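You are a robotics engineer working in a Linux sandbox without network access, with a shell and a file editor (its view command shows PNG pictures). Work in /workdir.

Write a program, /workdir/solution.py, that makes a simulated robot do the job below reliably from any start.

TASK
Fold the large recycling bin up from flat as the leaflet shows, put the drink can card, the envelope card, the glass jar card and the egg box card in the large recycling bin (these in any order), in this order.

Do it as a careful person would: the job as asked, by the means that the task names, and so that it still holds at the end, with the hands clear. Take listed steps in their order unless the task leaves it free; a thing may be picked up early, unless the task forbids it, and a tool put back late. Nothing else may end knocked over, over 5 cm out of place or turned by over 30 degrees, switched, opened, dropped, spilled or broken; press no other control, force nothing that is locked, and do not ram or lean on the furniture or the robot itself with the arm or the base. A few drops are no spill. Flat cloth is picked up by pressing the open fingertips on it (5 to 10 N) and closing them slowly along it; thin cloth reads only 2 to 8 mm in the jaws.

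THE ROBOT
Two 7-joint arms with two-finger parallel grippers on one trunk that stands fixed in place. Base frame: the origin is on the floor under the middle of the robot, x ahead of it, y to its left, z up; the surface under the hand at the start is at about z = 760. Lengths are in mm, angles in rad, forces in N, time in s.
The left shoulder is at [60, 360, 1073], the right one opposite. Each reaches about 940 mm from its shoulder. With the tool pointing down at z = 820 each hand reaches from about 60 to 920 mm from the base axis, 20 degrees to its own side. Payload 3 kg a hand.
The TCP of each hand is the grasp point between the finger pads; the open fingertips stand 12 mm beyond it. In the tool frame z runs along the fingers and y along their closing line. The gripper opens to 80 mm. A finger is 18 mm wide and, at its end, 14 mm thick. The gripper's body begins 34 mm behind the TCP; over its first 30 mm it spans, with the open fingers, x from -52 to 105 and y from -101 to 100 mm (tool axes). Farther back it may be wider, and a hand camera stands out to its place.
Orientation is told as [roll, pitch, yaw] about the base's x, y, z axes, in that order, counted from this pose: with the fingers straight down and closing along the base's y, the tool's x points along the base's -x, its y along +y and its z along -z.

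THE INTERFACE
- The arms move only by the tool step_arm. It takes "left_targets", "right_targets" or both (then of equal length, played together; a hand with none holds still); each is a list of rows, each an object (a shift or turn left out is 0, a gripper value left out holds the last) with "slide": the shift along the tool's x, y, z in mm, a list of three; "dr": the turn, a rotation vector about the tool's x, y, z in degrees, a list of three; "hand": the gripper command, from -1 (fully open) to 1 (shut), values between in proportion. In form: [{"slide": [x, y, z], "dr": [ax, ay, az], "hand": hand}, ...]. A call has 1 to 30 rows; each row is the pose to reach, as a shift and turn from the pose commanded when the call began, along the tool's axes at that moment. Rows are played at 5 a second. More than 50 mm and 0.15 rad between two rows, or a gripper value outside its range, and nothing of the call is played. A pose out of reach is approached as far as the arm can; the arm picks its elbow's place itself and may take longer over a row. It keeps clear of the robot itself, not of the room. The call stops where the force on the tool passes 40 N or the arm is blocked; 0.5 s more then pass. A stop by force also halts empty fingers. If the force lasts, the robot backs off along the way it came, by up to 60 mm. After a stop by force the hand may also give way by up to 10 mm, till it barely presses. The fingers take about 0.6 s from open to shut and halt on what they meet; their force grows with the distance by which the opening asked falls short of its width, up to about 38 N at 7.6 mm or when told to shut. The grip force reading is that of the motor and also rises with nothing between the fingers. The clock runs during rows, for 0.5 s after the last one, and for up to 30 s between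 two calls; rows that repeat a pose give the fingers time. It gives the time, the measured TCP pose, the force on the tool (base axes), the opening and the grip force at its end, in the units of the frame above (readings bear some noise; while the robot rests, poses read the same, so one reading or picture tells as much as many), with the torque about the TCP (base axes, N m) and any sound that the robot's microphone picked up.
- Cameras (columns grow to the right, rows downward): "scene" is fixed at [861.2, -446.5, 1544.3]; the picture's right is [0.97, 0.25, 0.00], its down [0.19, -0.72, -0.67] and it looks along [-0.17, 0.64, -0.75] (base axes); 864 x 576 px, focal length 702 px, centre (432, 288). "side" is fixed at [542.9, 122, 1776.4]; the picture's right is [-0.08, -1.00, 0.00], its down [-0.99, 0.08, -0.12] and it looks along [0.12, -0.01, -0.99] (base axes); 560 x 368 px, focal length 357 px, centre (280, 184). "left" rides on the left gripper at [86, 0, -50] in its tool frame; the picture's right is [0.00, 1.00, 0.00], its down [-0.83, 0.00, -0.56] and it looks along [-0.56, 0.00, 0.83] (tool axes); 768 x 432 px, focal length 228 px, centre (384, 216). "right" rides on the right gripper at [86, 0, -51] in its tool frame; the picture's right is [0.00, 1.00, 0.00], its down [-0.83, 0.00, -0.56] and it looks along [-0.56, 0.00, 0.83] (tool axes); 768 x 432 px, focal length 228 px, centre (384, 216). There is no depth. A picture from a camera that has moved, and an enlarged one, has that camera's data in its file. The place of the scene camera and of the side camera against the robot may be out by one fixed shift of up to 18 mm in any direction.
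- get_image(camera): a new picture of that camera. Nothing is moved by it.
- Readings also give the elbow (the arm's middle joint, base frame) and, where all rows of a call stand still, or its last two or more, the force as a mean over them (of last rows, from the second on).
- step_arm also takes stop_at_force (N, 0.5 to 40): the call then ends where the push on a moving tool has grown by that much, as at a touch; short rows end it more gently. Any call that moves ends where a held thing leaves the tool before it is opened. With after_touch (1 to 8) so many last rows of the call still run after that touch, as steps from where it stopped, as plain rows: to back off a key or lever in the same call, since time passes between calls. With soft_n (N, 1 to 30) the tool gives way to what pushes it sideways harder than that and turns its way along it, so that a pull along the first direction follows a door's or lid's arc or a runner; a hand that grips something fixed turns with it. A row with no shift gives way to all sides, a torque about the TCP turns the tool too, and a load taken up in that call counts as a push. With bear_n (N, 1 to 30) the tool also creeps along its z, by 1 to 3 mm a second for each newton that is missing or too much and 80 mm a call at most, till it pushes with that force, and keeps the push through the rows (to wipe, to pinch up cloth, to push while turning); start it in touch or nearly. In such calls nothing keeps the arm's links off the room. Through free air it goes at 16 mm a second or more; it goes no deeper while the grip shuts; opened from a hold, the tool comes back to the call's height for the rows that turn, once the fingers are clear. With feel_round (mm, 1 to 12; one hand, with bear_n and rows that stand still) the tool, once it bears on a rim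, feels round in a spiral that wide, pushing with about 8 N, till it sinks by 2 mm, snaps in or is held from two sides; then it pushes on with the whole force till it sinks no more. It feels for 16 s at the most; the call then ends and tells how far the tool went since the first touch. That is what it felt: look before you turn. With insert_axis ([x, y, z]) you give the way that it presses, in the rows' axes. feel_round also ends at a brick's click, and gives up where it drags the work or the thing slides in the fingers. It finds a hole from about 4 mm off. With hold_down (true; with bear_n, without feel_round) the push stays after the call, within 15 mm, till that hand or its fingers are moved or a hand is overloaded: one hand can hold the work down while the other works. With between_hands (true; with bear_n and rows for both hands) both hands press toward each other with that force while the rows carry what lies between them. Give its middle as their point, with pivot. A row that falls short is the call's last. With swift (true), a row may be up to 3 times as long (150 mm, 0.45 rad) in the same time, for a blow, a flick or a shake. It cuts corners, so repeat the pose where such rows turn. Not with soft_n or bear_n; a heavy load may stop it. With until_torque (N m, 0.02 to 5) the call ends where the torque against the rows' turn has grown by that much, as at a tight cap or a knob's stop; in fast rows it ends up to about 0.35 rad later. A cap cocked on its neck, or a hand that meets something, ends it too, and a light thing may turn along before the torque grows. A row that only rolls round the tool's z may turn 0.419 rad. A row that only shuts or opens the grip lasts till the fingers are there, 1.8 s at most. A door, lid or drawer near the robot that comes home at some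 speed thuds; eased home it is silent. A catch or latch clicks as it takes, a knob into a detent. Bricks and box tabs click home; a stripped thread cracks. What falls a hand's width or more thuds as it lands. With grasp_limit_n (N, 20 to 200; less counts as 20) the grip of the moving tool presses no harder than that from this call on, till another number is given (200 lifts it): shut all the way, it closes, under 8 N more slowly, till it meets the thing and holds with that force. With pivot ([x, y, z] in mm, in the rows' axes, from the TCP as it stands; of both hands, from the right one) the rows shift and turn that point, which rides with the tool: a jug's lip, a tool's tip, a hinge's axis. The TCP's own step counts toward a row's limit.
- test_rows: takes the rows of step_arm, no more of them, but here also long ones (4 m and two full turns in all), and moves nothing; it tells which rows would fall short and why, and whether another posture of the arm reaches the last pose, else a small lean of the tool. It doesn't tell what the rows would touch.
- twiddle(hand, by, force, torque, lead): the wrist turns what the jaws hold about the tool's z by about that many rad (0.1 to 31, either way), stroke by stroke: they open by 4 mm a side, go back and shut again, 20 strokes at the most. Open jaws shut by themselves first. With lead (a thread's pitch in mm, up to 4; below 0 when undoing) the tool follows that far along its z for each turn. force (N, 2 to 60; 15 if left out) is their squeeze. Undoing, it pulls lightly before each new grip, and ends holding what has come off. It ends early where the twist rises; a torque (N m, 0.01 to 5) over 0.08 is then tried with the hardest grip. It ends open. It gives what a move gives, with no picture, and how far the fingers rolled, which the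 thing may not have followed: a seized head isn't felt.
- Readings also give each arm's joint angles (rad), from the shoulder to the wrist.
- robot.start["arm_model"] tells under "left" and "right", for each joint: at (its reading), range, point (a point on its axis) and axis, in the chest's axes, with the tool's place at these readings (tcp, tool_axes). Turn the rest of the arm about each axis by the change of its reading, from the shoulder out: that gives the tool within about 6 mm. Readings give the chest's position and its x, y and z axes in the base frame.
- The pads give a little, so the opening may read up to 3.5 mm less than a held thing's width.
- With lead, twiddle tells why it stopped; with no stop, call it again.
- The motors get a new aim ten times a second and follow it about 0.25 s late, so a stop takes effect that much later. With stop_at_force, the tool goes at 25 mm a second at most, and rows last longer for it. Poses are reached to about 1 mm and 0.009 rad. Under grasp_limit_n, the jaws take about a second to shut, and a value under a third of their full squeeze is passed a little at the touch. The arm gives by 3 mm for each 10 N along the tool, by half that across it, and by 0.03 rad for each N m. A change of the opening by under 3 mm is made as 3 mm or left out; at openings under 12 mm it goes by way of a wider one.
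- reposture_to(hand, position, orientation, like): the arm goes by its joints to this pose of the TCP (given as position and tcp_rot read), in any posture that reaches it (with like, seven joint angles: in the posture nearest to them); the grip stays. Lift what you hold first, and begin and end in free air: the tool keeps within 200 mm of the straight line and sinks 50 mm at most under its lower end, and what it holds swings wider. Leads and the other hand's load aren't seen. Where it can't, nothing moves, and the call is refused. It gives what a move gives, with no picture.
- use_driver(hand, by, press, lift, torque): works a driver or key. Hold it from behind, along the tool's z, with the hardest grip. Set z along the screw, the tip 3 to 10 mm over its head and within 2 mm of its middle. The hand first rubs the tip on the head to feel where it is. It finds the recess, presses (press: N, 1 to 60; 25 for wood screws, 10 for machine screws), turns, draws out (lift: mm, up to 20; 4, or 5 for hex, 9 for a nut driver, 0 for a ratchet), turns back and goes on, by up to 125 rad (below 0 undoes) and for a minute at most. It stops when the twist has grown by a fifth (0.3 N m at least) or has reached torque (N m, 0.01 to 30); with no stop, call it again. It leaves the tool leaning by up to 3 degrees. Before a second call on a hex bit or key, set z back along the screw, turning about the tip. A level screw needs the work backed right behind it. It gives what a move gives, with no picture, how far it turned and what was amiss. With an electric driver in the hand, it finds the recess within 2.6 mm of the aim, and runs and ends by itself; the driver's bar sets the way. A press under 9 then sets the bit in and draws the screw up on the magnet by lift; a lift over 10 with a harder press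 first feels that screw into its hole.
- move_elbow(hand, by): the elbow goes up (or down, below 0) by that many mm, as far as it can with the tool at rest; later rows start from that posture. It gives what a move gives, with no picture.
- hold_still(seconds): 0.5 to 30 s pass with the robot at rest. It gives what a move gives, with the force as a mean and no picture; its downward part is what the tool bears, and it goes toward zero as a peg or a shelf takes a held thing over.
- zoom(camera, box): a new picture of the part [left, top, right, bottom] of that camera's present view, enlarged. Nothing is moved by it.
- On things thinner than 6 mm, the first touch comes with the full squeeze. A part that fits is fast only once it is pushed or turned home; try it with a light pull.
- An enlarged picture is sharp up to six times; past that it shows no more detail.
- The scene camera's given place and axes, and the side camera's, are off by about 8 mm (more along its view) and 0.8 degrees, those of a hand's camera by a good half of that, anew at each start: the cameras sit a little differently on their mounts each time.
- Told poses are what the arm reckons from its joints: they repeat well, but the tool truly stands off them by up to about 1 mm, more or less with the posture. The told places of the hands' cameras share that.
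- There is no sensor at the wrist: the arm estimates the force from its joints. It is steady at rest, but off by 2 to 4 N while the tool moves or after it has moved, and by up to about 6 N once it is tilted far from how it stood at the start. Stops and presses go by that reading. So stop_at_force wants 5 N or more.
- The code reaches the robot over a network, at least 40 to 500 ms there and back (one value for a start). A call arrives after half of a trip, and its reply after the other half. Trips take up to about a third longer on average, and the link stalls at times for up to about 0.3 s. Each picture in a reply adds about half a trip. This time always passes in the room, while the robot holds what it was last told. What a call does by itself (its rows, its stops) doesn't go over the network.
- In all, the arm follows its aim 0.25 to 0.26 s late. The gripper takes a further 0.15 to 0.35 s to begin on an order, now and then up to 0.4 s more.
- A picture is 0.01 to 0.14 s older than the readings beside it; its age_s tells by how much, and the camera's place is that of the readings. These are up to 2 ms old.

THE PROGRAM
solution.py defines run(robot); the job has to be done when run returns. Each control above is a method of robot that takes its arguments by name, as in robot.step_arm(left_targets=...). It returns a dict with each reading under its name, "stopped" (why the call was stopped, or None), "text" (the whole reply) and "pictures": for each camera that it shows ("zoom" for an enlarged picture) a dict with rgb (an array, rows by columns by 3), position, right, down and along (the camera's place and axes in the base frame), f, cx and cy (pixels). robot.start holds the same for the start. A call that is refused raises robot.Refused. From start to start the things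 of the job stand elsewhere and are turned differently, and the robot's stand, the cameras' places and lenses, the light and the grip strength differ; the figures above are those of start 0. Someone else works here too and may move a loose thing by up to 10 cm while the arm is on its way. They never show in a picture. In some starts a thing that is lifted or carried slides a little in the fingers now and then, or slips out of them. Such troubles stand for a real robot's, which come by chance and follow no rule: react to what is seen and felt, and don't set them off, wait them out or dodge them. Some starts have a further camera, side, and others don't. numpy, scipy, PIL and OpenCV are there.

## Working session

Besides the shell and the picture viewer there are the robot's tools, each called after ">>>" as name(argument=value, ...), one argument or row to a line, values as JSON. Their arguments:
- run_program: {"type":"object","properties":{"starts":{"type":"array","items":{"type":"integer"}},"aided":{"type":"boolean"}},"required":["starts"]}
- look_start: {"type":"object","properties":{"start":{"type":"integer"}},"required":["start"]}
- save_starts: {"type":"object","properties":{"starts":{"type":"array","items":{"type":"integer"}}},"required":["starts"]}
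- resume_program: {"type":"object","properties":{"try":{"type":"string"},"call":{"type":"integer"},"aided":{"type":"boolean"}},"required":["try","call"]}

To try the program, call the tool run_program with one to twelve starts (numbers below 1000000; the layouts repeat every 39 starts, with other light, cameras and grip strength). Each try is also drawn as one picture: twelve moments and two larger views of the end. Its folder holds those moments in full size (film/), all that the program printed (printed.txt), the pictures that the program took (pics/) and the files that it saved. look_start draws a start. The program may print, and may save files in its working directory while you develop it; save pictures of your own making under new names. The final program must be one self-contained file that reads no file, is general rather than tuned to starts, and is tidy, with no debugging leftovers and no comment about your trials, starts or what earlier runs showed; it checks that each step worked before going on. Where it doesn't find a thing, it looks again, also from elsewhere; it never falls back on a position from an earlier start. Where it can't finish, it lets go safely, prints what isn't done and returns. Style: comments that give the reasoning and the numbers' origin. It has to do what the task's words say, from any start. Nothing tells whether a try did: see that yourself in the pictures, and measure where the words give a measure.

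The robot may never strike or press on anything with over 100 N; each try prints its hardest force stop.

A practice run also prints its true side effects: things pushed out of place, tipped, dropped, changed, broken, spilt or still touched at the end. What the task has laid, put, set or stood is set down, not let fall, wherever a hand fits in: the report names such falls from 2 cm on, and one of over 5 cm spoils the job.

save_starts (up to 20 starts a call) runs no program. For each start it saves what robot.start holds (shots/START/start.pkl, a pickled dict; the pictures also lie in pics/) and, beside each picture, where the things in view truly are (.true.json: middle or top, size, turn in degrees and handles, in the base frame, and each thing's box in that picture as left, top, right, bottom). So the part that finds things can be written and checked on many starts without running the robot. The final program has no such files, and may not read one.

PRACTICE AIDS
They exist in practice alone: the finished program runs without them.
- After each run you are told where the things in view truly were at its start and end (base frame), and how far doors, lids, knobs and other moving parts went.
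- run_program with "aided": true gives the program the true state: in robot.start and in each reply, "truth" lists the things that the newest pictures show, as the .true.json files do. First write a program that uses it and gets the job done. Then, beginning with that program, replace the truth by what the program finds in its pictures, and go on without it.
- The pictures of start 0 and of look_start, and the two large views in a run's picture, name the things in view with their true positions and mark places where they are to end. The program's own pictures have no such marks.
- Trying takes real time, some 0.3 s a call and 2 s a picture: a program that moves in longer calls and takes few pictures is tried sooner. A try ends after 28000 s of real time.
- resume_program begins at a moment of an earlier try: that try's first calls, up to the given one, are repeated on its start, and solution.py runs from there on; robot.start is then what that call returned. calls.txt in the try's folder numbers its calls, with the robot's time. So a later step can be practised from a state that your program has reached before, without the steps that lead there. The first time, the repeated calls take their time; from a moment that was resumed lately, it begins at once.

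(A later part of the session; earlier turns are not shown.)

>>> run_program(
  starts=[500203,500204,500205,500206,500207,500208,500209,500210,500211,500212,500213,500214],
)

```text
start 500203: the program ran to its end; ended at 436 s after 246 calls; force stops 0; side effects: none; picture: runs/104_start500203/film.png
truly, at the start (base frame, mm): large recycling bin middle [625.0, 224.0, 761.0], turned 68.0 degrees; drink can card middle [588.0, -17.0, 786.0], turned -82.0 degrees; large recycling bin top [621.0, 226.0, 762.0], turned 68.0 degrees; envelope card middle [601.0, -108.0, 786.0], turned -82.0 degrees; glass jar card middle [647.0, -32.0, 786.0], turned -82.0 degrees; egg box card middle [659.0, -123.0, 786.0], turned -82.0 degrees; sweet wrapper card middle [607.0, -153.0, 786.0], turned -82.0 degrees; large recycling bin back wall middle [551.0, 254.0, 761.0], turned to -0.0 degrees (shut 90.0, open 0.0); large recycling bin left back ear middle [517.0, 164.0, 761.0], turned to 0.0 degrees (shut 90.0, open 0.0); tea bag card middle [595.0, -62.0, 786.0], turned -82.0 degrees; glue tube card middle [653.0, -77.0, 786.0], turned -82.0 degrees; card holder middle [625.0, -81.0, 769.0], turned -82.0 degrees; large recycling bin right back ear middle [588.0, 342.0, 761.0], turned to -0.0 degrees (shut 90.0, open 0.0); large recycling bin left outer wall middle [586.0, 127.0, 761.0], turned to 0.0 degrees (shut 90.0, open 0.0); large recycling bin left wall top middle [575.0, 99.0, 761.0], turned to -0.0 degrees (shut 90.0, open 0.0); large recycling bin right outer wall middle [664.0, 321.0, 761.0], turned to 0.0 degrees (shut 90.0, open 0.0)
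truly, at the end (base frame, mm): large recycling bin middle [544.0, 215.0, 761.0], turned -90.0 degrees; drink can card middle [562.0, 242.0, 763.0], turned 0.0 degrees; large recycling bin top [548.0, 215.0, 762.0], turned -90.0 degrees; envelope card middle [561.0, 187.0, 763.0], turned 0.0 degrees; glass jar card middle [524.0, 242.0, 763.0], turned 0.0 degrees; egg box card middle [523.0, 190.0, 763.0], turned 0.0 degrees; large recycling bin left wall top middle [544.0, 288.0, 818.0], turned to 91.3 degrees (shut 90.0, open 0.0); large recycling bin left front ear middle [516.0, 288.0, 788.0], turned to 89.4 degrees (shut 90.0, open 0.0); large recycling bin left outer wall middle [544.0, 291.0, 790.0], turned to 89.5 degrees (shut 90.0, open 0.0); large recycling bin left inner wall middle [544.0, 286.0, 790.0], turned to 88.0 degrees (shut 90.0, open 0.0); large recycling bin left back ear middle [573.0, 288.0, 788.0], turned to 89.4 degrees (shut 90.0, open 0.0); large recycling bin front wall middle [493.0, 215.0, 790.0], turned to 90.0 degrees (shut 90.0, open 0.0)
truly, parts that move: large recycling bin back wall turns from 90 (shut) to 0 (open) degrees: -0 at the start, -0 to 154.1 on the way, 90.1 at the end; large recycling bin left back ear turns from 90 (shut) to 0 (open) degrees: 0 at the start, -29.5 to 172.1 on the way, 89.4 at the end; large recycling bin right back ear turns from 90 (shut) to 0 (open) degrees: -0 at the start, -29.5 to 172.1 on the way, 89.4 at the end; large recycling bin left outer wall turns from 90 (shut) to 0 (open) degrees: 0 at the start, -0.1 to 90.4 on the way, 89.5 at the end; large recycling bin left wall top turns from 90 (shut) to 0 (open) degrees: -0 at the start, -1 to 103.2 on the way, 91.3 at the end; large recycling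 bin right outer wall turns from 90 (shut) to 0 (open) degrees: 0 at the start, 0 to 90.4 on the way, 89.5 at the end; large recycling bin left inner wall turns from 90 (shut) to 0 (open) degrees: -0 at the start, -0 to 93.1 on the way, 88 at the end; large recycling bin right wall top turns from 90 (shut) to 0 (open) degrees: -0 at the start, -0 to 103.4 on the way, 91.2 at the end

start 500204: the program ran to its end; ended at 525 s after 270 calls; force stops 0; side effects: none; picture: runs/104_start500204/film.png
truly, at the start (base frame, mm): large recycling bin middle [659.0, 117.0, 762.0], turned -175.0 degrees; drink can card middle [575.0, -252.0, 786.0], turned -95.0 degrees; large recycling bin top [659.0, 113.0, 763.0], turned -175.0 degrees; envelope card middle [568.0, -344.0, 786.0], turned -95.0 degrees; glass jar card middle [629.0, -279.0, 786.0], turned -95.0 degrees; egg box card middle [622.0, -371.0, 786.0], turned -95.0 degrees; sweet wrapper card middle [564.0, -390.0, 786.0], turned -95.0 degrees; tea bag card middle [572.0, -298.0, 786.0], turned -95.0 degrees; large recycling bin right outer wall middle [555.0, 108.0, 761.0], turned to 0.6 degrees (shut 90.0, open 0.0); large recycling bin right wall top middle [524.0, 105.0, 761.0], turned to 0.2 degrees (shut 90.0, open 0.0); large recycling bin right inner wall middle [494.0, 103.0, 761.0], turned to 0.1 degrees (shut 90.0, open 0.0); large recycling bin right back ear middle [570.0, 31.0, 761.0], turned to 0.2 degrees (shut 90.0, open 0.0); glue tube card middle [626.0, -325.0, 786.0], turned -95.0 degrees; large recycling bin right front ear middle [557.0, 186.0, 761.0], turned to 0.2 degrees (shut 90.0, open 0.0); card holder middle [598.0, -323.0, 769.0], turned -95.0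 degrees; large recycling bin back wall middle [666.0, 38.0, 762.0], turned to -0.0 degrees (shut 90.0, open 0.0)
truly, at the end (base frame, mm): 
truly, parts that move: large recycling bin right outer wall turns from 90 (shut) to 0 (open) degrees: 0.6 at the start, -0.6 to 90.4 on the way, 89.5 at the end; large recycling bin right wall top turns from 90 (shut) to 0 (open) degrees: 0.2 at the start, -1 to 103.4 on the way, 91.3 at the end; large recycling bin right inner wall turns from 90 (shut) to 0 (open) degrees: 0.1 at the start, 0 to 93.5 on the way, 88 at the end; large recycling bin right back ear turns from 90 (shut) to 0 (open) degrees: 0.2 at the start, -27.6 to 172.1 on the way, 89.4 at the end; large recycling bin right front ear turns from 90 (shut) to 0 (open) degrees: 0.2 at the start, -36.6 to 172.1 on the way, 89.4 at the end; large recycling bin back wall turns from 90 (shut) to 0 (open) degrees: -0 at the start, -0 to 153.7 on the way, 90.2 at the end; large recycling bin front wall turns from 90 (shut) to 0 (open) degrees: -0 at the start, -0 to 155.7 on the way, 90.1 at the end; large recycling bin left front ear turns from 90 (shut) to 0 (open) degrees: -0 at the start, -36.7 to 172.1 on the way, 89.4 at the end

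start 500205: the program ran to its end; ended at 541 s after 279 calls; force stops 0; side effects: none; picture: runs/104_start500205/film.png
truly, at the start (base frame, mm): large recycling bin middle [681.0, 96.0, 763.0], turned -161.0 degrees; drink can card middle [716.0, -179.0, 786.0], turned 127.0 degrees; large recycling bin top [682.0, 92.0, 764.0], turned -161.0 degrees; envelope card middle [660.0, -106.0, 786.0], turned 127.0 degrees; glass jar card middle [657.0, -195.0, 786.0], turned 127.0 degrees; egg box card middle [602.0, -121.0, 786.0], turned 127.0 degrees; glue tube card middle [630.0, -158.0, 786.0], turned 127.0 degrees; card holder middle [652.0, -141.0, 769.0], turned 127.0 degrees; sweet wrapper card middle [633.0, -69.0, 786.0], turned 127.0 degrees; tea bag card middle [688.0, -143.0, 786.0], turned 127.0 degrees; large recycling bin right front ear middle [565.0, 139.0, 761.0], turned to 0.1 degrees (shut 90.0, open 0.0); large recycling bin front wall middle [655.0, 171.0, 762.0], turned to -0.0 degrees (shut 90.0, open 0.0); large recycling bin right back ear middle [616.0, -9.0, 762.0], turned to -0.0 degrees (shut 90.0, open 0.0); large recycling bin right inner wall middle [525.0, 42.0, 761.0], turned to -0.0 degrees (shut 90.0, open 0.0); large recycling bin right outer wall middle [582.0, 62.0, 762.0], turned to 0.1 degrees (shut 90.0, open 0.0); large recycling bin left front ear middle [746.0, 201.0, 763.0], turned to -0.0 degrees (shut 90.0, open 0.0)
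truly, at the end (base frame, mm): 
truly, parts that move: large recycling bin right front ear turns from 90 (shut) to 0 (open) degrees: 0.1 at the start, -31.8 to 172.1 on the way, 89.4 at the end; large recycling bin front wall turns from 90 (shut) to 0 (open) degrees: -0 at the start, -0 to 154.6 on the way, 90.3 at the end; large recycling bin right back ear turns from 90 (shut) to 0 (open) degrees: -0 at the start, -27.5 to 172.1 on the way, 89.4 at the end; large recycling bin right inner wall turns from 90 (shut) to 0 (open) degrees: -0 at the start, -0.2 to 97 on the way, 88 at the end; large recycling bin right outer wall turns from 90 (shut) to 0 (open) degrees: 0.1 at the start, -0.2 to 90.1 on the way, 89.5 at the end; large recycling bin left front ear turns from 90 (shut) to 0 (open) degrees: -0 at the start, -31.8 to 172.1 on the way, 89.4 at the end; large recycling bin right wall top turns from 90 (shut) to 0 (open) degrees: 0 at the start, -1 to 102.1 on the way, 91.3 at the end; large recycling bin back wall turns from 90 (shut) to 0 (open) degrees: -0 at the start, -0 to 153.6 on the way, 90 at the end

start 500206: the program ran to its end; ended at 524 s after 279 calls; force stops 0; side effects: none; picture: runs/104_start500206/film.png
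truly, at the start (base frame, mm): large recycling bin middle [702.0, 229.0, 762.0], turned -180.0 degrees; drink can card middle [623.0, -121.0, 786.0], turned 19.0 degrees; large recycling bin top [702.0, 225.0, 763.0], turned -180.0 degrees; envelope card middle [710.0, -91.0, 786.0], turned 19.0 degrees; glass jar card middle [627.0, -61.0, 786.0], turned 19.0 degrees; egg box card middle [714.0, -31.0, 786.0], turned 19.0 degrees; tea bag card middle [667.0, -106.0, 786.0], turned 19.0 degrees; glue tube card middle [671.0, -46.0, 786.0], turned 19.0 degrees; card holder middle [680.0, -72.0, 769.0], turned 19.0 degrees; large recycling bin right outer wall middle [597.0, 228.0, 761.0], turned to 0.4 degrees (shut 90.0, open 0.0); large recycling bin right front ear middle [606.0, 306.0, 761.0], turned to 0.1 degrees (shut 90.0, open 0.0); large recycling bin front wall middle [701.0, 309.0, 762.0], turned to -0.0 degrees (shut 90.0, open 0.0); large recycling bin right wall top middle [566.0, 228.0, 761.0], turned to 0.1 degrees (shut 90.0, open 0.0); sweet wrapper card middle [754.0, -77.0, 786.0], turned 19.0 degrees; large recycling bin right inner wall middle [536.0, 228.0, 761.0], turned to 0.1 degrees (shut 90.0, open 0.0); large recycling bin right back ear middle [606.0, 151.0, 761.0], turned to 0.4 degrees (shut 90.0, open 0.0)
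truly, at the end (base frame, mm): 
truly, parts that move: large recycling bin right outer wall turns from 90 (shut) to 0 (open) degrees: 0.4 at the start, -0.1 to 90.4 on the way, 89.5 at the end; large recycling bin right front ear turns from 90 (shut) to 0 (open) degrees: 0.1 at the start, -27.7 to 172.1 on the way, 89.4 at the end; large recycling bin front wall turns from 90 (shut) to 0 (open) degrees: -0 at the start, -0 to 153.7 on the way, 89.6 at the end; large recycling bin right wall top turns from 90 (shut) to 0 (open) degrees: 0.1 at the start, -1 to 103.4 on the way, 91 at the end; large recycling bin right inner wall turns from 90 (shut) to 0 (open) degrees: 0.1 at the start, -0.1 to 98.6 on the way, 88.3 at the end; large recycling bin right back ear turns from 90 (shut) to 0 (open) degrees: 0.4 at the start, -28.2 to 172.1 on the way, 89.4 at the end; large recycling bin back wall turns from 90 (shut) to 0 (open) degrees: -0 at the start, -0 to 153.9 on the way, 90.3 at the end; large recycling bin left front ear turns from 90 (shut) to 0 (open) degrees: -0 at the start, -27.7 to 172.1 on the way, 89.4 at the end

start 500207: the program ran to its end; ended at 500 s after 234 calls; force stops 0; side effects: none; picture: runs/104_start500207/film.png
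truly, at the start (base frame, mm): large recycling bin middle [702.0, 213.0, 761.0], turned -97.0 degrees; drink can card middle [712.0, -99.0, 786.0], turned -173.0 degrees; large recycling bin top [706.0, 213.0, 762.0], turned -97.0 degrees; envelope card middle [620.0, -109.0, 786.0], turned -173.0 degrees; glass jar card middle [695.0, -157.0, 786.0], turned -173.0 degrees; egg box card middle [604.0, -167.0, 786.0], turned -173.0 degrees; large recycling bin front wall middle [623.0, 223.0, 761.0], turned to -0.0 degrees (shut 90.0, open 0.0); large recycling bin left front ear middle [637.0, 318.0, 761.0], turned to -0.0 degrees (shut 90.0, open 0.0); sweet wrapper card middle [574.0, -114.0, 786.0], turned -173.0 degrees; glue tube card middle [649.0, -162.0, 786.0], turned -173.0 degrees; large recycling bin right front ear middle [613.0, 128.0, 761.0], turned to -0.0 degrees (shut 90.0, open 0.0); card holder middle [646.0, -134.0, 769.0], turned -173.0 degrees; tea bag card middle [666.0, -104.0, 786.0], turned -173.0 degrees; large recycling bin left outer wall middle [715.0, 317.0, 761.0], turned to 0.0 degrees (shut 90.0, open 0.0); large recycling bin left wall top middle [719.0, 347.0, 761.0], turned to -0.0 degrees (shut 90.0, open 0.0); large recycling bin left inner wall middle [723.0, 377.0, 761.0], turned to -0.0 degrees (shut 90.0, open 0.0)
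truly, at the end (base frame, mm): large recycling bin middle [597.0, 169.0, 761.0], turned 90.0 degrees; drink can card middle [613.0, 198.0, 763.0], turned 0.0 degrees; large recycling bin top [593.0, 169.0, 762.0], turned 90.0 degrees; envelope card middle [614.0, 144.0, 763.0], turned 0.0 degrees; glass jar card middle [577.0, 196.0, 763.0], turned 0.0 degrees; egg box card middle [577.0, 143.0, 763.0], turned 0.0 degrees; large recycling bin right wall top middle [597.0, 243.0, 818.0], turned to 91.5 degrees (shut 90.0, open 0.0); large recycling bin right back ear middle [568.0, 243.0, 788.0], turned to 89.4 degrees (shut 90.0, open 0.0); large recycling bin right outer wall middle [597.0, 246.0, 790.0], turned to 89.5 degrees (shut 90.0, open 0.0); large recycling bin right inner wall middle [597.0, 240.0, 790.0], turned to 87.8 degrees (shut 90.0, open 0.0)
truly, parts that move: large recycling bin front wall turns from 90 (shut) to 0 (open) degrees: -0 at the start, -0 to 153.2 on the way, 90.4 at the end; large recycling bin left front ear turns from 90 (shut) to 0 (open) degrees: -0 at the start, -27.5 to 172.1 on the way, 89.4 at the end; large recycling bin right front ear turns from 90 (shut) to 0 (open) degrees: -0 at the start, -27.5 to 172.1 on the way, 89.4 at the end; large recycling bin left outer wall turns from 90 (shut) to 0 (open) degrees: 0 at the start, 0 to 90.4 on the way, 89.5 at the end; large recycling bin left wall top turns from 90 (shut) to 0 (open) degrees: -0 at the start, -0 to 103.7 on the way, 91.8 at the end; large recycling bin left inner wall turns from 90 (shut) to 0 (open) degrees: -0 at the start, -0 to 93.8 on the way, 87.5 at the end; large recycling bin right outer wall turns from 90 (shut) to 0 (open) degrees: 0 at the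 start, -0.1 to 90.4 on the way, 89.5 at the end; large recycling bin right wall top turns from 90 (shut) to 0 (open) degrees: -0 at the start, -1.1 to 103.4 on the way, 91.5 at the end

start 500208: the program ran to its end; ended at 503 s after 256 calls; force stops 0; side effects: none; picture: runs/104_start500208/film.png
truly, at the start (base frame, mm): large recycling bin middle [743.0, 200.0, 761.0], turned 55.0 degrees; drink can card middle [791.0, -127.0, 786.0], turned -161.0 degrees; large recycling bin top [740.0, 202.0, 762.0], turned 55.0 degrees; envelope card middle [704.0, -156.0, 786.0], turned -161.0 degrees; glass jar card middle [787.0, -187.0, 786.0], turned -161.0 degrees; egg box card middle [700.0, -217.0, 786.0], turned -161.0 degrees; sweet wrapper card middle [660.0, -171.0, 786.0], turned -161.0 degrees; glue tube card middle [744.0, -202.0, 786.0], turned -161.0 degrees; large recycling bin back wall middle [678.0, 245.0, 761.0], turned to 0.0 degrees (shut 90.0, open 0.0); card holder middle [735.0, -175.0, 769.0], turned -161.0 degrees; tea bag card middle [747.0, -142.0, 786.0], turned -161.0 degrees; large recycling bin left back ear middle [625.0, 166.0, 761.0], turned to 0.0 degrees (shut 90.0, open 0.0); large recycling bin right back ear middle [735.0, 322.0, 761.0], turned to -0.0 degrees (shut 90.0, open 0.0); large recycling bin left outer wall middle [683.0, 114.0, 761.0], turned to -0.0 degrees (shut 90.0, open 0.0); large recycling bin right outer wall middle [804.0, 285.0, 761.0], turned to 0.0 degrees (shut 90.0, open 0.0); large recycling bin left wall top middle [666.0, 89.0, 761.0], turned to -0.0 degrees (shut 90.0, open 0.0)
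truly, at the end (base frame, mm): large recycling bin middle [596.0, 170.0, 761.0], turned -90.0 degrees; drink can card middle [618.0, 196.0, 763.0], turned 0.0 degrees; large recycling bin top [600.0, 170.0, 762.0], turned -90.0 degrees; envelope card middle [615.0, 142.0, 763.0], turned 0.0 degrees; glass jar card middle [579.0, 198.0, 763.0], turned 0.0 degrees; egg box card middle [580.0, 145.0, 763.0], turned 0.0 degrees; large recycling bin left wall top middle [595.0, 244.0, 818.0], turned to 94.2 degrees (shut 90.0, open 0.0); large recycling bin left front ear middle [567.0, 244.0, 788.0], turned to 89.4 degrees (shut 90.0, open 0.0); large recycling bin left outer wall middle [595.0, 246.0, 790.0], turned to 89.5 degrees (shut 90.0, open 0.0); large recycling bin left inner wall middle [595.0, 241.0, 790.0], turned to 85.1 degrees (shut 90.0, open 0.0)
truly, parts that move: large recycling bin back wall turns from 90 (shut) to 0 (open) degrees: 0 at the start, 0 to 154 on the way, 89.7 at the end; large recycling bin left back ear turns from 90 (shut) to 0 (open) degrees: 0 at the start, -29 to 172.1 on the way, 89.4 at the end; large recycling bin right back ear turns from 90 (shut) to 0 (open) degrees: -0 at the start, -29 to 172.1 on the way, 89.4 at the end; large recycling bin left outer wall turns from 90 (shut) to 0 (open) degrees: -0 at the start, -0.1 to 90.4 on the way, 89.5 at the end; large recycling bin right outer wall turns from 90 (shut) to 0 (open) degrees: 0 at the start, 0 to 90.4 on the way, 89.5 at the end; large recycling bin left wall top turns from 90 (shut) to 0 (open) degrees: -0 at the start, -0.9 to 103.1 on the way, 94.2 at the end; large recycling bin right wall top turns from 90 (shut) to 0 (open) degrees: 0 at the start, 0 to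 102.3 on the way, 91.3 at the end; large recycling bin front wall turns from 90 (shut) to 0 (open) degrees: 0 at the start, 0 to 153.6 on the way, 90 at the end

start 500209: the program ran to its end; ended at 500 s after 269 calls; force stops 0; side effects: none; picture: runs/104_start500209/film.png
truly, at the start (base frame, mm): large recycling bin middle [632.0, 364.0, 761.0], turned -73.0 degrees; drink can card middle [517.0, -155.0, 786.0], turned 22.0 degrees; large recycling bin top [636.0, 366.0, 762.0], turned -73.0 degrees; envelope card middle [602.0, -120.0, 786.0], turned 22.0 degrees; glass jar card middle [517.0, -94.0, 786.0], turned 22.0 degrees; egg box card middle [603.0, -59.0, 786.0], turned 22.0 degrees; tea bag card middle [560.0, -137.0, 786.0], turned 22.0 degrees; glue tube card middle [560.0, -77.0, 786.0], turned 22.0 degrees; card holder middle [571.0, -103.0, 769.0], turned 22.0 degrees; large recycling bin front wall middle [556.0, 341.0, 761.0], turned to -0.0 degrees (shut 90.0, open 0.0); large recycling bin left front ear middle [529.0, 433.0, 761.0], turned to 0.0 degrees (shut 90.0, open 0.0); sweet wrapper card middle [645.0, -102.0, 786.0], turned 22.0 degrees; large recycling bin left outer wall middle [601.0, 464.0, 761.0], turned to -0.0 degrees (shut 90.0, open 0.0); large recycling bin left wall top middle [592.0, 494.0, 761.0], turned to 0.0 degrees (shut 90.0, open 0.0); large recycling bin right front ear middle [585.0, 250.0, 761.0], turned to -0.0 degrees (shut 90.0, open 0.0); large recycling bin left inner wall middle [584.0, 523.0, 761.0], turned to 0.0 degrees (shut 90.0, open 0.0)
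truly, at the end (base frame, mm): 
truly, parts that move: large recycling bin front wall turns from 90 (shut) to 0 (open) degrees: -0 at the start, -0 to 153.5 on the way, 89.4 at the end; large recycling bin left front ear turns from 90 (shut) to 0 (open) degrees: 0 at the start, -27.5 to 172 on the way, 89.4 at the end; large recycling bin left outer wall turns from 90 (shut) to 0 (open) degrees: -0 at the start, -0 to 90.4 on the way, 89.5 at the end; large recycling bin left wall top turns from 90 (shut) to 0 (open) degrees: 0 at the start, 0 to 103.5 on the way, 91.4 at the end; large recycling bin right front ear turns from 90 (shut) to 0 (open) degrees: -0 at the start, -27.5 to 172 on the way, 89.4 at the end; large recycling bin left inner wall turns from 90 (shut) to 0 (open) degrees: 0 at the start, 0 to 96.6 on the way, 87.9 at the end; large recycling bin right outer wall turns from 90 (shut) to 0 (open) degrees: -0.1 at the start, -0.1 to 90.4 on the way, 89.5 at the end; large recycling bin back wall turns from 90 (shut) to 0 (open) degrees: 0 at the start, 0 to 153.7 on the way, 90.1 at the end

start 500210: the program ran to its end; ended at 514 s after 250 calls; force stops 0; side effects: none; picture: runs/104_start500210/film.png
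truly, at the start (base frame, mm): large recycling bin middle [736.0, 238.0, 761.0], turned 104.0 degrees; drink can card middle [783.0, -106.0, 786.0], turned 147.0 degrees; large recycling bin top [732.0, 237.0, 762.0], turned 104.0 degrees; envelope card middle [706.0, -55.0, 786.0], turned 147.0 degrees; glass jar card middle [733.0, -140.0, 786.0], turned 147.0 degrees; egg box card middle [656.0, -89.0, 786.0], turned 147.0 degrees; large recycling bin right back ear middle [637.0, 312.0, 761.0], turned to 0.0 degrees (shut 90.0, open 0.0); large recycling bin back wall middle [659.0, 218.0, 761.0], turned to -0.0 degrees (shut 90.0, open 0.0); large recycling bin right outer wall middle [710.0, 339.0, 761.0], turned to -0.0 degrees (shut 90.0, open 0.0); large recycling bin right wall top middle [702.0, 369.0, 761.0], turned to -0.0 degrees (shut 90.0, open 0.0); glue tube card middle [694.0, -114.0, 786.0], turned 147.0 degrees; sweet wrapper card middle [668.0, -30.0, 786.0], turned 147.0 degrees; large recycling bin right inner wall middle [695.0, 398.0, 761.0], turned to 0.0 degrees (shut 90.0, open 0.0); large recycling bin left back ear middle [684.0, 126.0, 761.0], turned to -0.0 degrees (shut 90.0, open 0.0); large recycling bin right front ear middle [788.0, 350.0, 761.0], turned to -0.0 degrees (shut 90.0, open 0.0); card holder middle [710.0, -91.0, 769.0], turned 147.0 degrees
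truly, at the end (base frame, mm): 
truly, parts that move: large recycling bin right back ear turns from 90 (shut) to 0 (open) degrees: 0 at the start, -27.7 to 172.1 on the way, 89.4 at the end; large recycling bin back wall turns from 90 (shut) to 0 (open) degrees: -0 at the start, -0 to 153.7 on the way, 90 at the end; large recycling bin right outer wall turns from 90 (shut) to 0 (open) degrees: -0 at the start, -0 to 90.4 on the way, 89.5 at the end; large recycling bin right wall top turns from 90 (shut) to 0 (open) degrees: -0 at the start, -0 to 103.3 on the way, 91.2 at the end; large recycling bin right inner wall turns from 90 (shut) to 0 (open) degrees: 0 at the start, 0 to 93.2 on the way, 88.1 at the end; large recycling bin left back ear turns from 90 (shut) to 0 (open) degrees: -0 at the start, -27.7 to 172.1 on the way, 89.4 at the end; large recycling bin right front ear turns from 90 (shut) to 0 (open) degrees: -0 at the start, -27.7 to 172.1 on the way, 89.4 at the end; large recycling bin front wall turns from 90 (shut) to 0 (open) degrees: 0 at the start, 0 to 153.8 on the way, 90.2 at the end

start 500211: the program ran to its end; ended at 464 s after 239 calls; force stops 0; side effects: none; picture: runs/104_start500211/film.png
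truly, at the start (base frame, mm): large recycling bin middle [594.0, 258.0, 761.0], turned -92.0 degrees; drink can card middle [570.0, -227.0, 786.0], turned 99.0 degrees; large recycling bin top [598.0, 258.0, 762.0], turned -92.0 degrees; envelope card middle [556.0, -136.0, 786.0], turned 99.0 degrees; glass jar card middle [511.0, -212.0, 786.0], turned 99.0 degrees; egg box card middle [497.0, -122.0, 786.0], turned 99.0 degrees; glue tube card middle [504.0, -167.0, 786.0], turned 99.0 degrees; tea bag card middle [563.0, -181.0, 786.0], turned 99.0 degrees; large recycling bin front wall middle [514.0, 261.0, 761.0], turned to -0.0 degrees (shut 90.0, open 0.0); large recycling bin right front ear middle [513.0, 165.0, 761.0], turned to -0.0 degrees (shut 90.0, open 0.0); card holder middle [532.0, -163.0, 769.0], turned 99.0 degrees; sweet wrapper card middle [549.0, -90.0, 786.0], turned 99.0 degrees; large recycling bin right outer wall middle [590.0, 154.0, 761.0], turned to 0.0 degrees (shut 90.0, open 0.0); large recycling bin right wall top middle [589.0, 123.0, 761.0], turned to -0.0 degrees (shut 90.0, open 0.0); large recycling bin left front ear middle [519.0, 356.0, 761.0], turned to -0.0 degrees (shut 90.0, open 0.0); large recycling bin right inner wall middle [588.0, 93.0, 761.0], turned to -0.0 degrees (shut 90.0, open 0.0)
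truly, at the end (base frame, mm): large recycling bin middle [496.0, 240.0, 761.0], turned 90.0 degrees; drink can card middle [514.0, 269.0, 763.0], turned -180.0 degrees; large recycling bin top [492.0, 240.0, 762.0], turned 90.0 degrees; envelope card middle [514.0, 213.0, 763.0], turned -180.0 degrees; glass jar card middle [479.0, 268.0, 763.0], turned -180.0 degrees; egg box card middle [479.0, 213.0, 763.0], turned -179.0 degrees; large recycling bin right wall top middle [496.0, 314.0, 818.0], turned to 91.5 degrees (shut 90.0, open 0.0); large recycling bin right back ear middle [467.0, 314.0, 788.0], turned to 89.4 degrees (shut 90.0, open 0.0); large recycling bin right outer wall middle [496.0, 316.0, 790.0], turned to 89.5 degrees (shut 90.0, open 0.0); large recycling bin right inner wall middle [496.0, 311.0, 790.0], turned to 87.8 degrees (shut 90.0, open 0.0); large recycling bin right front ear middle [525.0, 314.0, 788.0], turned to 89.4 degrees (shut 90.0, open 0.0); large recycling bin back wall middle [445.0, 240.0, 790.0], turned to 90.0 degrees (shut 90.0, open 0.0); large recycling bin front wall middle [548.0, 241.0, 790.0], turned to 89.6 degrees (shut 90.0, open 0.0); large recycling bin left wall top middle [497.0, 167.0, 818.0], turned to 93.4 degrees (shut 90.0, open 0.0); large recycling bin left back ear middle [468.0, 167.0, 788.0], turned to 89.4 degrees (shut 90.0, open 0.0); large recycling bin left inner wall middle [497.0, 169.0, 790.0], turned to 85.9 degrees (shut 90.0, open 0.0)
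truly, parts that move: large recycling bin front wall turns from 90 (shut) to 0 (open) degrees: -0 at the start, -0 to 153.4 on the way, 89.6 at the end; large recycling bin right front ear turns from 90 (shut) to 0 (open) degrees: -0 at the start, -27.5 to 172.1 on the way, 89.4 at the end; large recycling bin right outer wall turns from 90 (shut) to 0 (open) degrees: 0 at the start, -0.1 to 90.4 on the way, 89.5 at the end; large recycling bin right wall top turns from 90 (shut) to 0 (open) degrees: -0 at the start, -1 to 103.3 on the way, 91.5 at the end; large recycling bin left front ear turns from 90 (shut) to 0 (open) degrees: -0 at the start, -27.5 to 172.1 on the way, 89.4 at the end; large recycling bin right inner wall turns from 90 (shut) to 0 (open) degrees: -0 at the start, -0 to 105.4 on the way, 87.8 at the end; large recycling bin left outer wall turns from 90 (shut) to 0 (open) degrees: 0 at the start, 0 to 90.4 on the way, 89.5 at the end; large recycling bin left wall top turns from 90 (shut) to 0 (open) degrees: -0 at the start, -0 to 103.4 on the way, 93.4 at the end

start 500212: the program ran to its end; ended at 566 s after 312 calls; force stops 0; side effects: none; picture: runs/104_start500212/film.png
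truly, at the start (base frame, mm): large recycling bin middle [573.0, 141.0, 763.0], turned 163.0 degrees; drink can card middle [434.0, -155.0, 786.0], turned -5.0 degrees; large recycling bin top [572.0, 137.0, 764.0], turned 163.0 degrees; envelope card middle [525.0, -162.0, 786.0], turned -5.0 degrees; glass jar card middle [461.0, -101.0, 786.0], turned -5.0 degrees; egg box card middle [553.0, -108.0, 786.0], turned -5.0 degrees; sweet wrapper card middle [571.0, -166.0, 786.0], turned -5.0 degrees; tea bag card middle [479.0, -158.0, 786.0], turned -5.0 degrees; glue tube card middle [507.0, -104.0, 786.0], turned -5.0 degrees; large recycling bin right front ear middle [505.0, 244.0, 761.0], turned to 0.2 degrees (shut 90.0, open 0.0); large recycling bin front wall middle [597.0, 217.0, 762.0], turned to 0.0 degrees (shut 90.0, open 0.0); card holder middle [505.0, -132.0, 769.0], turned -5.0 degrees; large recycling bin right outer wall middle [473.0, 172.0, 762.0], turned to 0.2 degrees (shut 90.0, open 0.0); large recycling bin right wall top middle [444.0, 182.0, 761.0], turned to 0.1 degrees (shut 90.0, open 0.0); large recycling bin right inner wall middle [415.0, 191.0, 761.0], turned to 0.1 degrees (shut 90.0, open 0.0); large recycling bin left front ear middle [687.0, 187.0, 763.0], turned to -0.0 degrees (shut 90.0, open 0.0)
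truly, at the end (base frame, mm): large recycling bin middle [448.0, 242.0, 761.0], turned -90.0 degrees; drink can card middle [466.0, 269.0, 763.0], turned 0.0 degrees; large recycling bin top [452.0, 242.0, 762.0], turned -90.0 degrees; envelope card middle [465.0, 214.0, 763.0], turned 0.0 degrees; glass jar card middle [429.0, 267.0, 763.0], turned 0.0 degrees; egg box card middle [429.0, 214.0, 763.0], turned 0.0 degrees; large recycling bin left wall top middle [448.0, 315.0, 818.0], turned to 91.4 degrees (shut 90.0, open 0.0); large recycling bin left front ear middle [419.0, 315.0, 788.0], turned to 89.4 degrees (shut 90.0, open 0.0); large recycling bin left outer wall middle [448.0, 318.0, 790.0], turned to 89.5 degrees (shut 90.0, open 0.0); large recycling bin left inner wall middle [448.0, 313.0, 790.0], turned to 87.9 degrees (shut 90.0, open 0.0); large recycling bin left back ear middle [477.0, 315.0, 788.0], turned to 89.4 degrees (shut 90.0, open 0.0); large recycling bin front wall middle [397.0, 242.0, 790.0], turned to 90.2 degrees (shut 90.0, open 0.0); large recycling bin back wall middle [499.0, 242.0, 790.0], turned to 90.1 degrees (shut 90.0, open 0.0); large recycling bin right wall top middle [448.0, 168.0, 818.0], turned to 91.0 degrees (shut 90.0, open 0.0); large recycling bin right front ear middle [420.0, 168.0, 788.0], turned to 89.4 degrees (shut 90.0, open 0.0); large recycling bin right inner wall middle [448.0, 171.0, 790.0], turned to 88.3 degrees (shut 90.0, open 0.0)
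truly, parts that move: large recycling bin right front ear turns from 90 (shut) to 0 (open) degrees: 0.2 at the start, -28.2 to 172 on the way, 89.4 at the end; large recycling bin front wall turns from 90 (shut) to 0 (open) degrees: 0 at the start, 0 to 153.9 on the way, 90.2 at the end; large recycling bin right outer wall turns from 90 (shut) to 0 (open) degrees: 0.2 at the start, -0 to 90.4 on the way, 89.5 at the end; large recycling bin right wall top turns from 90 (shut) to 0 (open) degrees: 0.1 at the start, -0.1 to 101.3 on the way, 91 at the end; large recycling bin right inner wall turns from 90 (shut) to 0 (open) degrees: 0.1 at the start, -0.1 to 97.1 on the way, 88.3 at the end; large recycling bin left front ear turns from 90 (shut) to 0 (open) degrees: -0 at the start, -28.2 to 172.1 on the way, 89.4 at the end; large recycling bin right back ear turns from 90 (shut) to 0 (open) degrees: -0 at the start, -43.9 to 172.1 on the way, 89.4 at the end; large recycling bin back wall turns from 90 (shut) to 0 (open) degrees: -0 at the start, -0 to 157.4 on the way, 90.1 at the end

start 500213: the program ran to its end; ended at 557 s after 276 calls; force stops 1, the hardest at 40 N; side effects: none; picture: runs/104_start500213/film.png
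truly, at the start (base frame, mm): large recycling bin middle [584.0, 306.0, 762.0], turned -175.0 degrees; drink can card middle [568.0, -230.0, 786.0], turned 55.0 degrees; large recycling bin top [584.0, 302.0, 763.0], turned -175.0 degrees; envelope card middle [621.0, -155.0, 786.0], turned 55.0 degrees; glass jar card middle [536.0, -179.0, 786.0], turned 55.0 degrees; egg box card middle [589.0, -104.0, 786.0], turned 55.0 degrees; tea bag card middle [595.0, -193.0, 786.0], turned 55.0 degrees; glue tube card middle [563.0, -141.0, 786.0], turned 55.0 degrees; card holder middle [585.0, -158.0, 769.0], turned 55.0 degrees; large recycling bin back wall middle [590.0, 227.0, 762.0], turned to -0.0 degrees (shut 90.0, open 0.0); large recycling bin left back ear middle [686.0, 236.0, 763.0], turned to -0.0 degrees (shut 90.0, open 0.0); sweet wrapper card middle [648.0, -118.0, 786.0], turned 55.0 degrees; large recycling bin left outer wall middle [688.0, 315.0, 763.0], turned to 0.9 degrees (shut 90.0, open 0.0); large recycling bin right back ear middle [495.0, 221.0, 761.0], turned to 0.2 degrees (shut 90.0, open 0.0); large recycling bin left wall top middle [719.0, 317.0, 764.0], turned to 0.0 degrees (shut 90.0, open 0.0); banana peel card middle [745.0, 275.0, 762.0], turned -59.0 degrees
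truly, at the end (base frame, mm): 
truly, parts that move: large recycling bin back wall turns from 90 (shut) to 0 (open) degrees: -0 at the start, -0 to 154 on the way, 89.9 at the end; large recycling bin left back ear turns from 90 (shut) to 0 (open) degrees: -0 at the start, -28.7 to 172.1 on the way, 89.4 at the end; large recycling bin left outer wall turns from 90 (shut) to 0 (open) degrees: 0.9 at the start, -0 to 90.4 on the way, 89.5 at the end; large recycling bin right back ear turns from 90 (shut) to 0 (open) degrees: 0.2 at the start, -28.7 to 172.1 on the way, 89.4 at the end; large recycling bin left wall top turns from 90 (shut) to 0 (open) degrees: 0 at the start, 0 to 103.6 on the way, 91.6 at the end; large recycling bin right outer wall turns from 90 (shut) to 0 (open) degrees: 0.4 at the start, -0.5 to 90.4 on the way, 89.5 at the end; large recycling bin left inner wall turns from 90 (shut) to 0 (open) degrees: -0 at the start, -0 to 104.1 on the way, 87.6 at the end; large recycling bin right wall top turns from 90 (shut) to 0 (open) degrees: 0.2 at the start, -1 to 103.6 on the way, 92 at the end

start 500214: the program ran to its end; ended at 504 s after 277 calls; force stops 0; side effects: none; picture: runs/104_start500214/film.png
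truly, at the start (base frame, mm): large recycling bin middle [644.0, 284.0, 761.0], turned 23.0 degrees; drink can card middle [608.0, -171.0, 786.0], turned 82.0 degrees; large recycling bin top [642.0, 288.0, 762.0], turned 23.0 degrees; envelope card middle [621.0, -80.0, 786.0], turned 82.0 degrees; glass jar card middle [555.0, -141.0, 786.0], turned 82.0 degrees; egg box card middle [568.0, -49.0, 786.0], turned 82.0 degrees; large recycling bin left inner wall middle [491.0, 220.0, 761.0], turned to 0.0 degrees (shut 90.0, open 0.0); large recycling bin left wall top middle [519.0, 231.0, 761.0], turned to 0.0 degrees (shut 90.0, open 0.0); large recycling bin left outer wall middle [548.0, 243.0, 761.0], turned to 0.0 degrees (shut 90.0, open 0.0); tea bag card middle [614.0, -126.0, 786.0], turned 82.0 degrees; large recycling bin left front ear middle [586.0, 175.0, 761.0], turned to -0.0 degrees (shut 90.0, open 0.0); large recycling bin left back ear middle [526.0, 318.0, 761.0], turned to 0.0 degrees (shut 90.0, open 0.0); glue tube card middle [562.0, -95.0, 786.0], turned 82.0 degrees; card holder middle [590.0, -99.0, 769.0], turned 82.0 degrees; large recycling bin front wall middle [675.0, 211.0, 761.0], turned to 0.0 degrees (shut 90.0, open 0.0); large recycling bin back wall middle [613.0, 357.0, 761.0], turned to 0.0 degrees (shut 90.0, open 0.0)
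truly, at the end (base frame, mm): large recycling bin middle [494.0, 258.0, 761.0], turned -90.0 degrees; drink can card middle [511.0, 285.0, 763.0], turned -180.0 degrees; large recycling bin top [498.0, 258.0, 762.0], turned -90.0 degrees; envelope card middle [511.0, 231.0, 763.0], turned 180.0 degrees; glass jar card middle [474.0, 284.0, 763.0], turned 180.0 degrees; egg box card middle [474.0, 230.0, 763.0], turned 180.0 degrees; large recycling bin left wall top middle [494.0, 332.0, 818.0], turned to 91.2 degrees (shut 90.0, open 0.0); large recycling bin left front ear middle [465.0, 332.0, 788.0], turned to 89.4 degrees (shut 90.0, open 0.0); large recycling bin left outer wall middle [494.0, 334.0, 790.0], turned to 89.5 degrees (shut 90.0, open 0.0); large recycling bin left inner wall middle [494.0, 329.0, 790.0], turned to 88.1 degrees (shut 90.0, open 0.0); large recycling bin left back ear middle [522.0, 332.0, 788.0], turned to 89.4 degrees (shut 90.0, open 0.0); large recycling bin front wall middle [443.0, 258.0, 790.0], turned to 90.2 degrees (shut 90.0, open 0.0); large recycling bin back wall middle [545.0, 258.0, 790.0], turned to 90.4 degrees (shut 90.0, open 0.0); large recycling bin right wall top middle [494.0, 184.0, 818.0], turned to 91.1 degrees (shut 90.0, open 0.0); large recycling bin right front ear middle [465.0, 184.0, 788.0], turned to 89.4 degrees (shut 90.0, open 0.0); large recycling bin right inner wall middle [494.0, 187.0, 790.0], turned to 88.2 degrees (shut 90.0, open 0.0)
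truly, parts that move: large recycling bin left inner wall turns from 90 (shut) to 0 (open) degrees: 0 at the start, 0 to 100.7 on the way, 88.1 at the end; large recycling bin left wall top turns from 90 (shut) to 0 (open) degrees: 0 at the start, -0.9 to 103.4 on the way, 91.2 at the end; large recycling bin left outer wall turns from 90 (shut) to 0 (open) degrees: 0 at the start, -0.2 to 90.4 on the way, 89.5 at the end; large recycling bin left front ear turns from 90 (shut) to 0 (open) degrees: -0 at the start, -30.3 to 172.1 on the way, 89.4 at the end; large recycling bin left back ear turns from 90 (shut) to 0 (open) degrees: 0 at the start, -27.5 to 172.1 on the way, 89.4 at the end; large recycling bin front wall turns from 90 (shut) to 0 (open) degrees: 0 at the start, 0 to 154.4 on the way, 90.2 at the end; large recycling bin back wall turns from 90 (shut) to 0 (open) degrees: 0 at the start, 0 to 152.9 on the way, 90.4 at the end; large recycling bin right front ear turns from 90 (shut) to 0 (open) degrees: 0 at the start, -30.2 to 172.1 on the way, 89.4 at the end
```

```bash
cd /workdir && python3 dev/sheet.py 104 >/dev/null; for f in runs/104_*/printed.txt; do echo "== $f $(wc -c < $f)"; done; ls runs/104_start500213; grep -n -i "stop" runs/104_start500213/calls.txt | grep -v stop_at_force | head; head -30 runs/104_start500213/calls.txt | cut -c1-220
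```

```text
== runs/104_start500203/printed.txt 0
== runs/104_start500204/printed.txt 0
== runs/104_start500205/printed.txt 0
== runs/104_start500206/printed.txt 0
== runs/104_start500207/printed.txt 0
== runs/104_start500208/printed.txt 0
== runs/104_start500209/printed.txt 0
== runs/104_start500210/printed.txt 0
== runs/104_start500211/printed.txt 0
== runs/104_start500212/printed.txt 0
== runs/104_start500213/printed.txt 0
== runs/104_start500214/printed.txt 0
calls.txt
film
film.png
pics
printed.txt
solution.py
1 1.8 s step_arm
2 2.0 s get_image
3 4.5 s step_arm
4 4.7 s get_image
5 6.4 s step_arm
6 6.7 s get_image
7 10.5 s step_arm
8 10.7 s get_image
9 13.8 s step_arm
10 14.0 s get_image
11 17.6 s step_arm
12 20.1 s step_arm
13 21.9 s step_arm
14 23.6 s step_arm
15 24.9 s step_arm
16 26.4 s step_arm
17 26.6 s get_image
18 28.7 s step_arm
19 31.2 s step_arm
20 33.3 s step_arm
21 34.5 s step_arm
22 36.3 s step_arm
23 36.5 s get_image
24 40.0 s step_arm
25 40.2 s get_image
26 42.3 s step_arm
27 44.5 s step_arm
28 46.5 s step_arm
29 48.8 s step_arm
30 49.7 s step_arm
```

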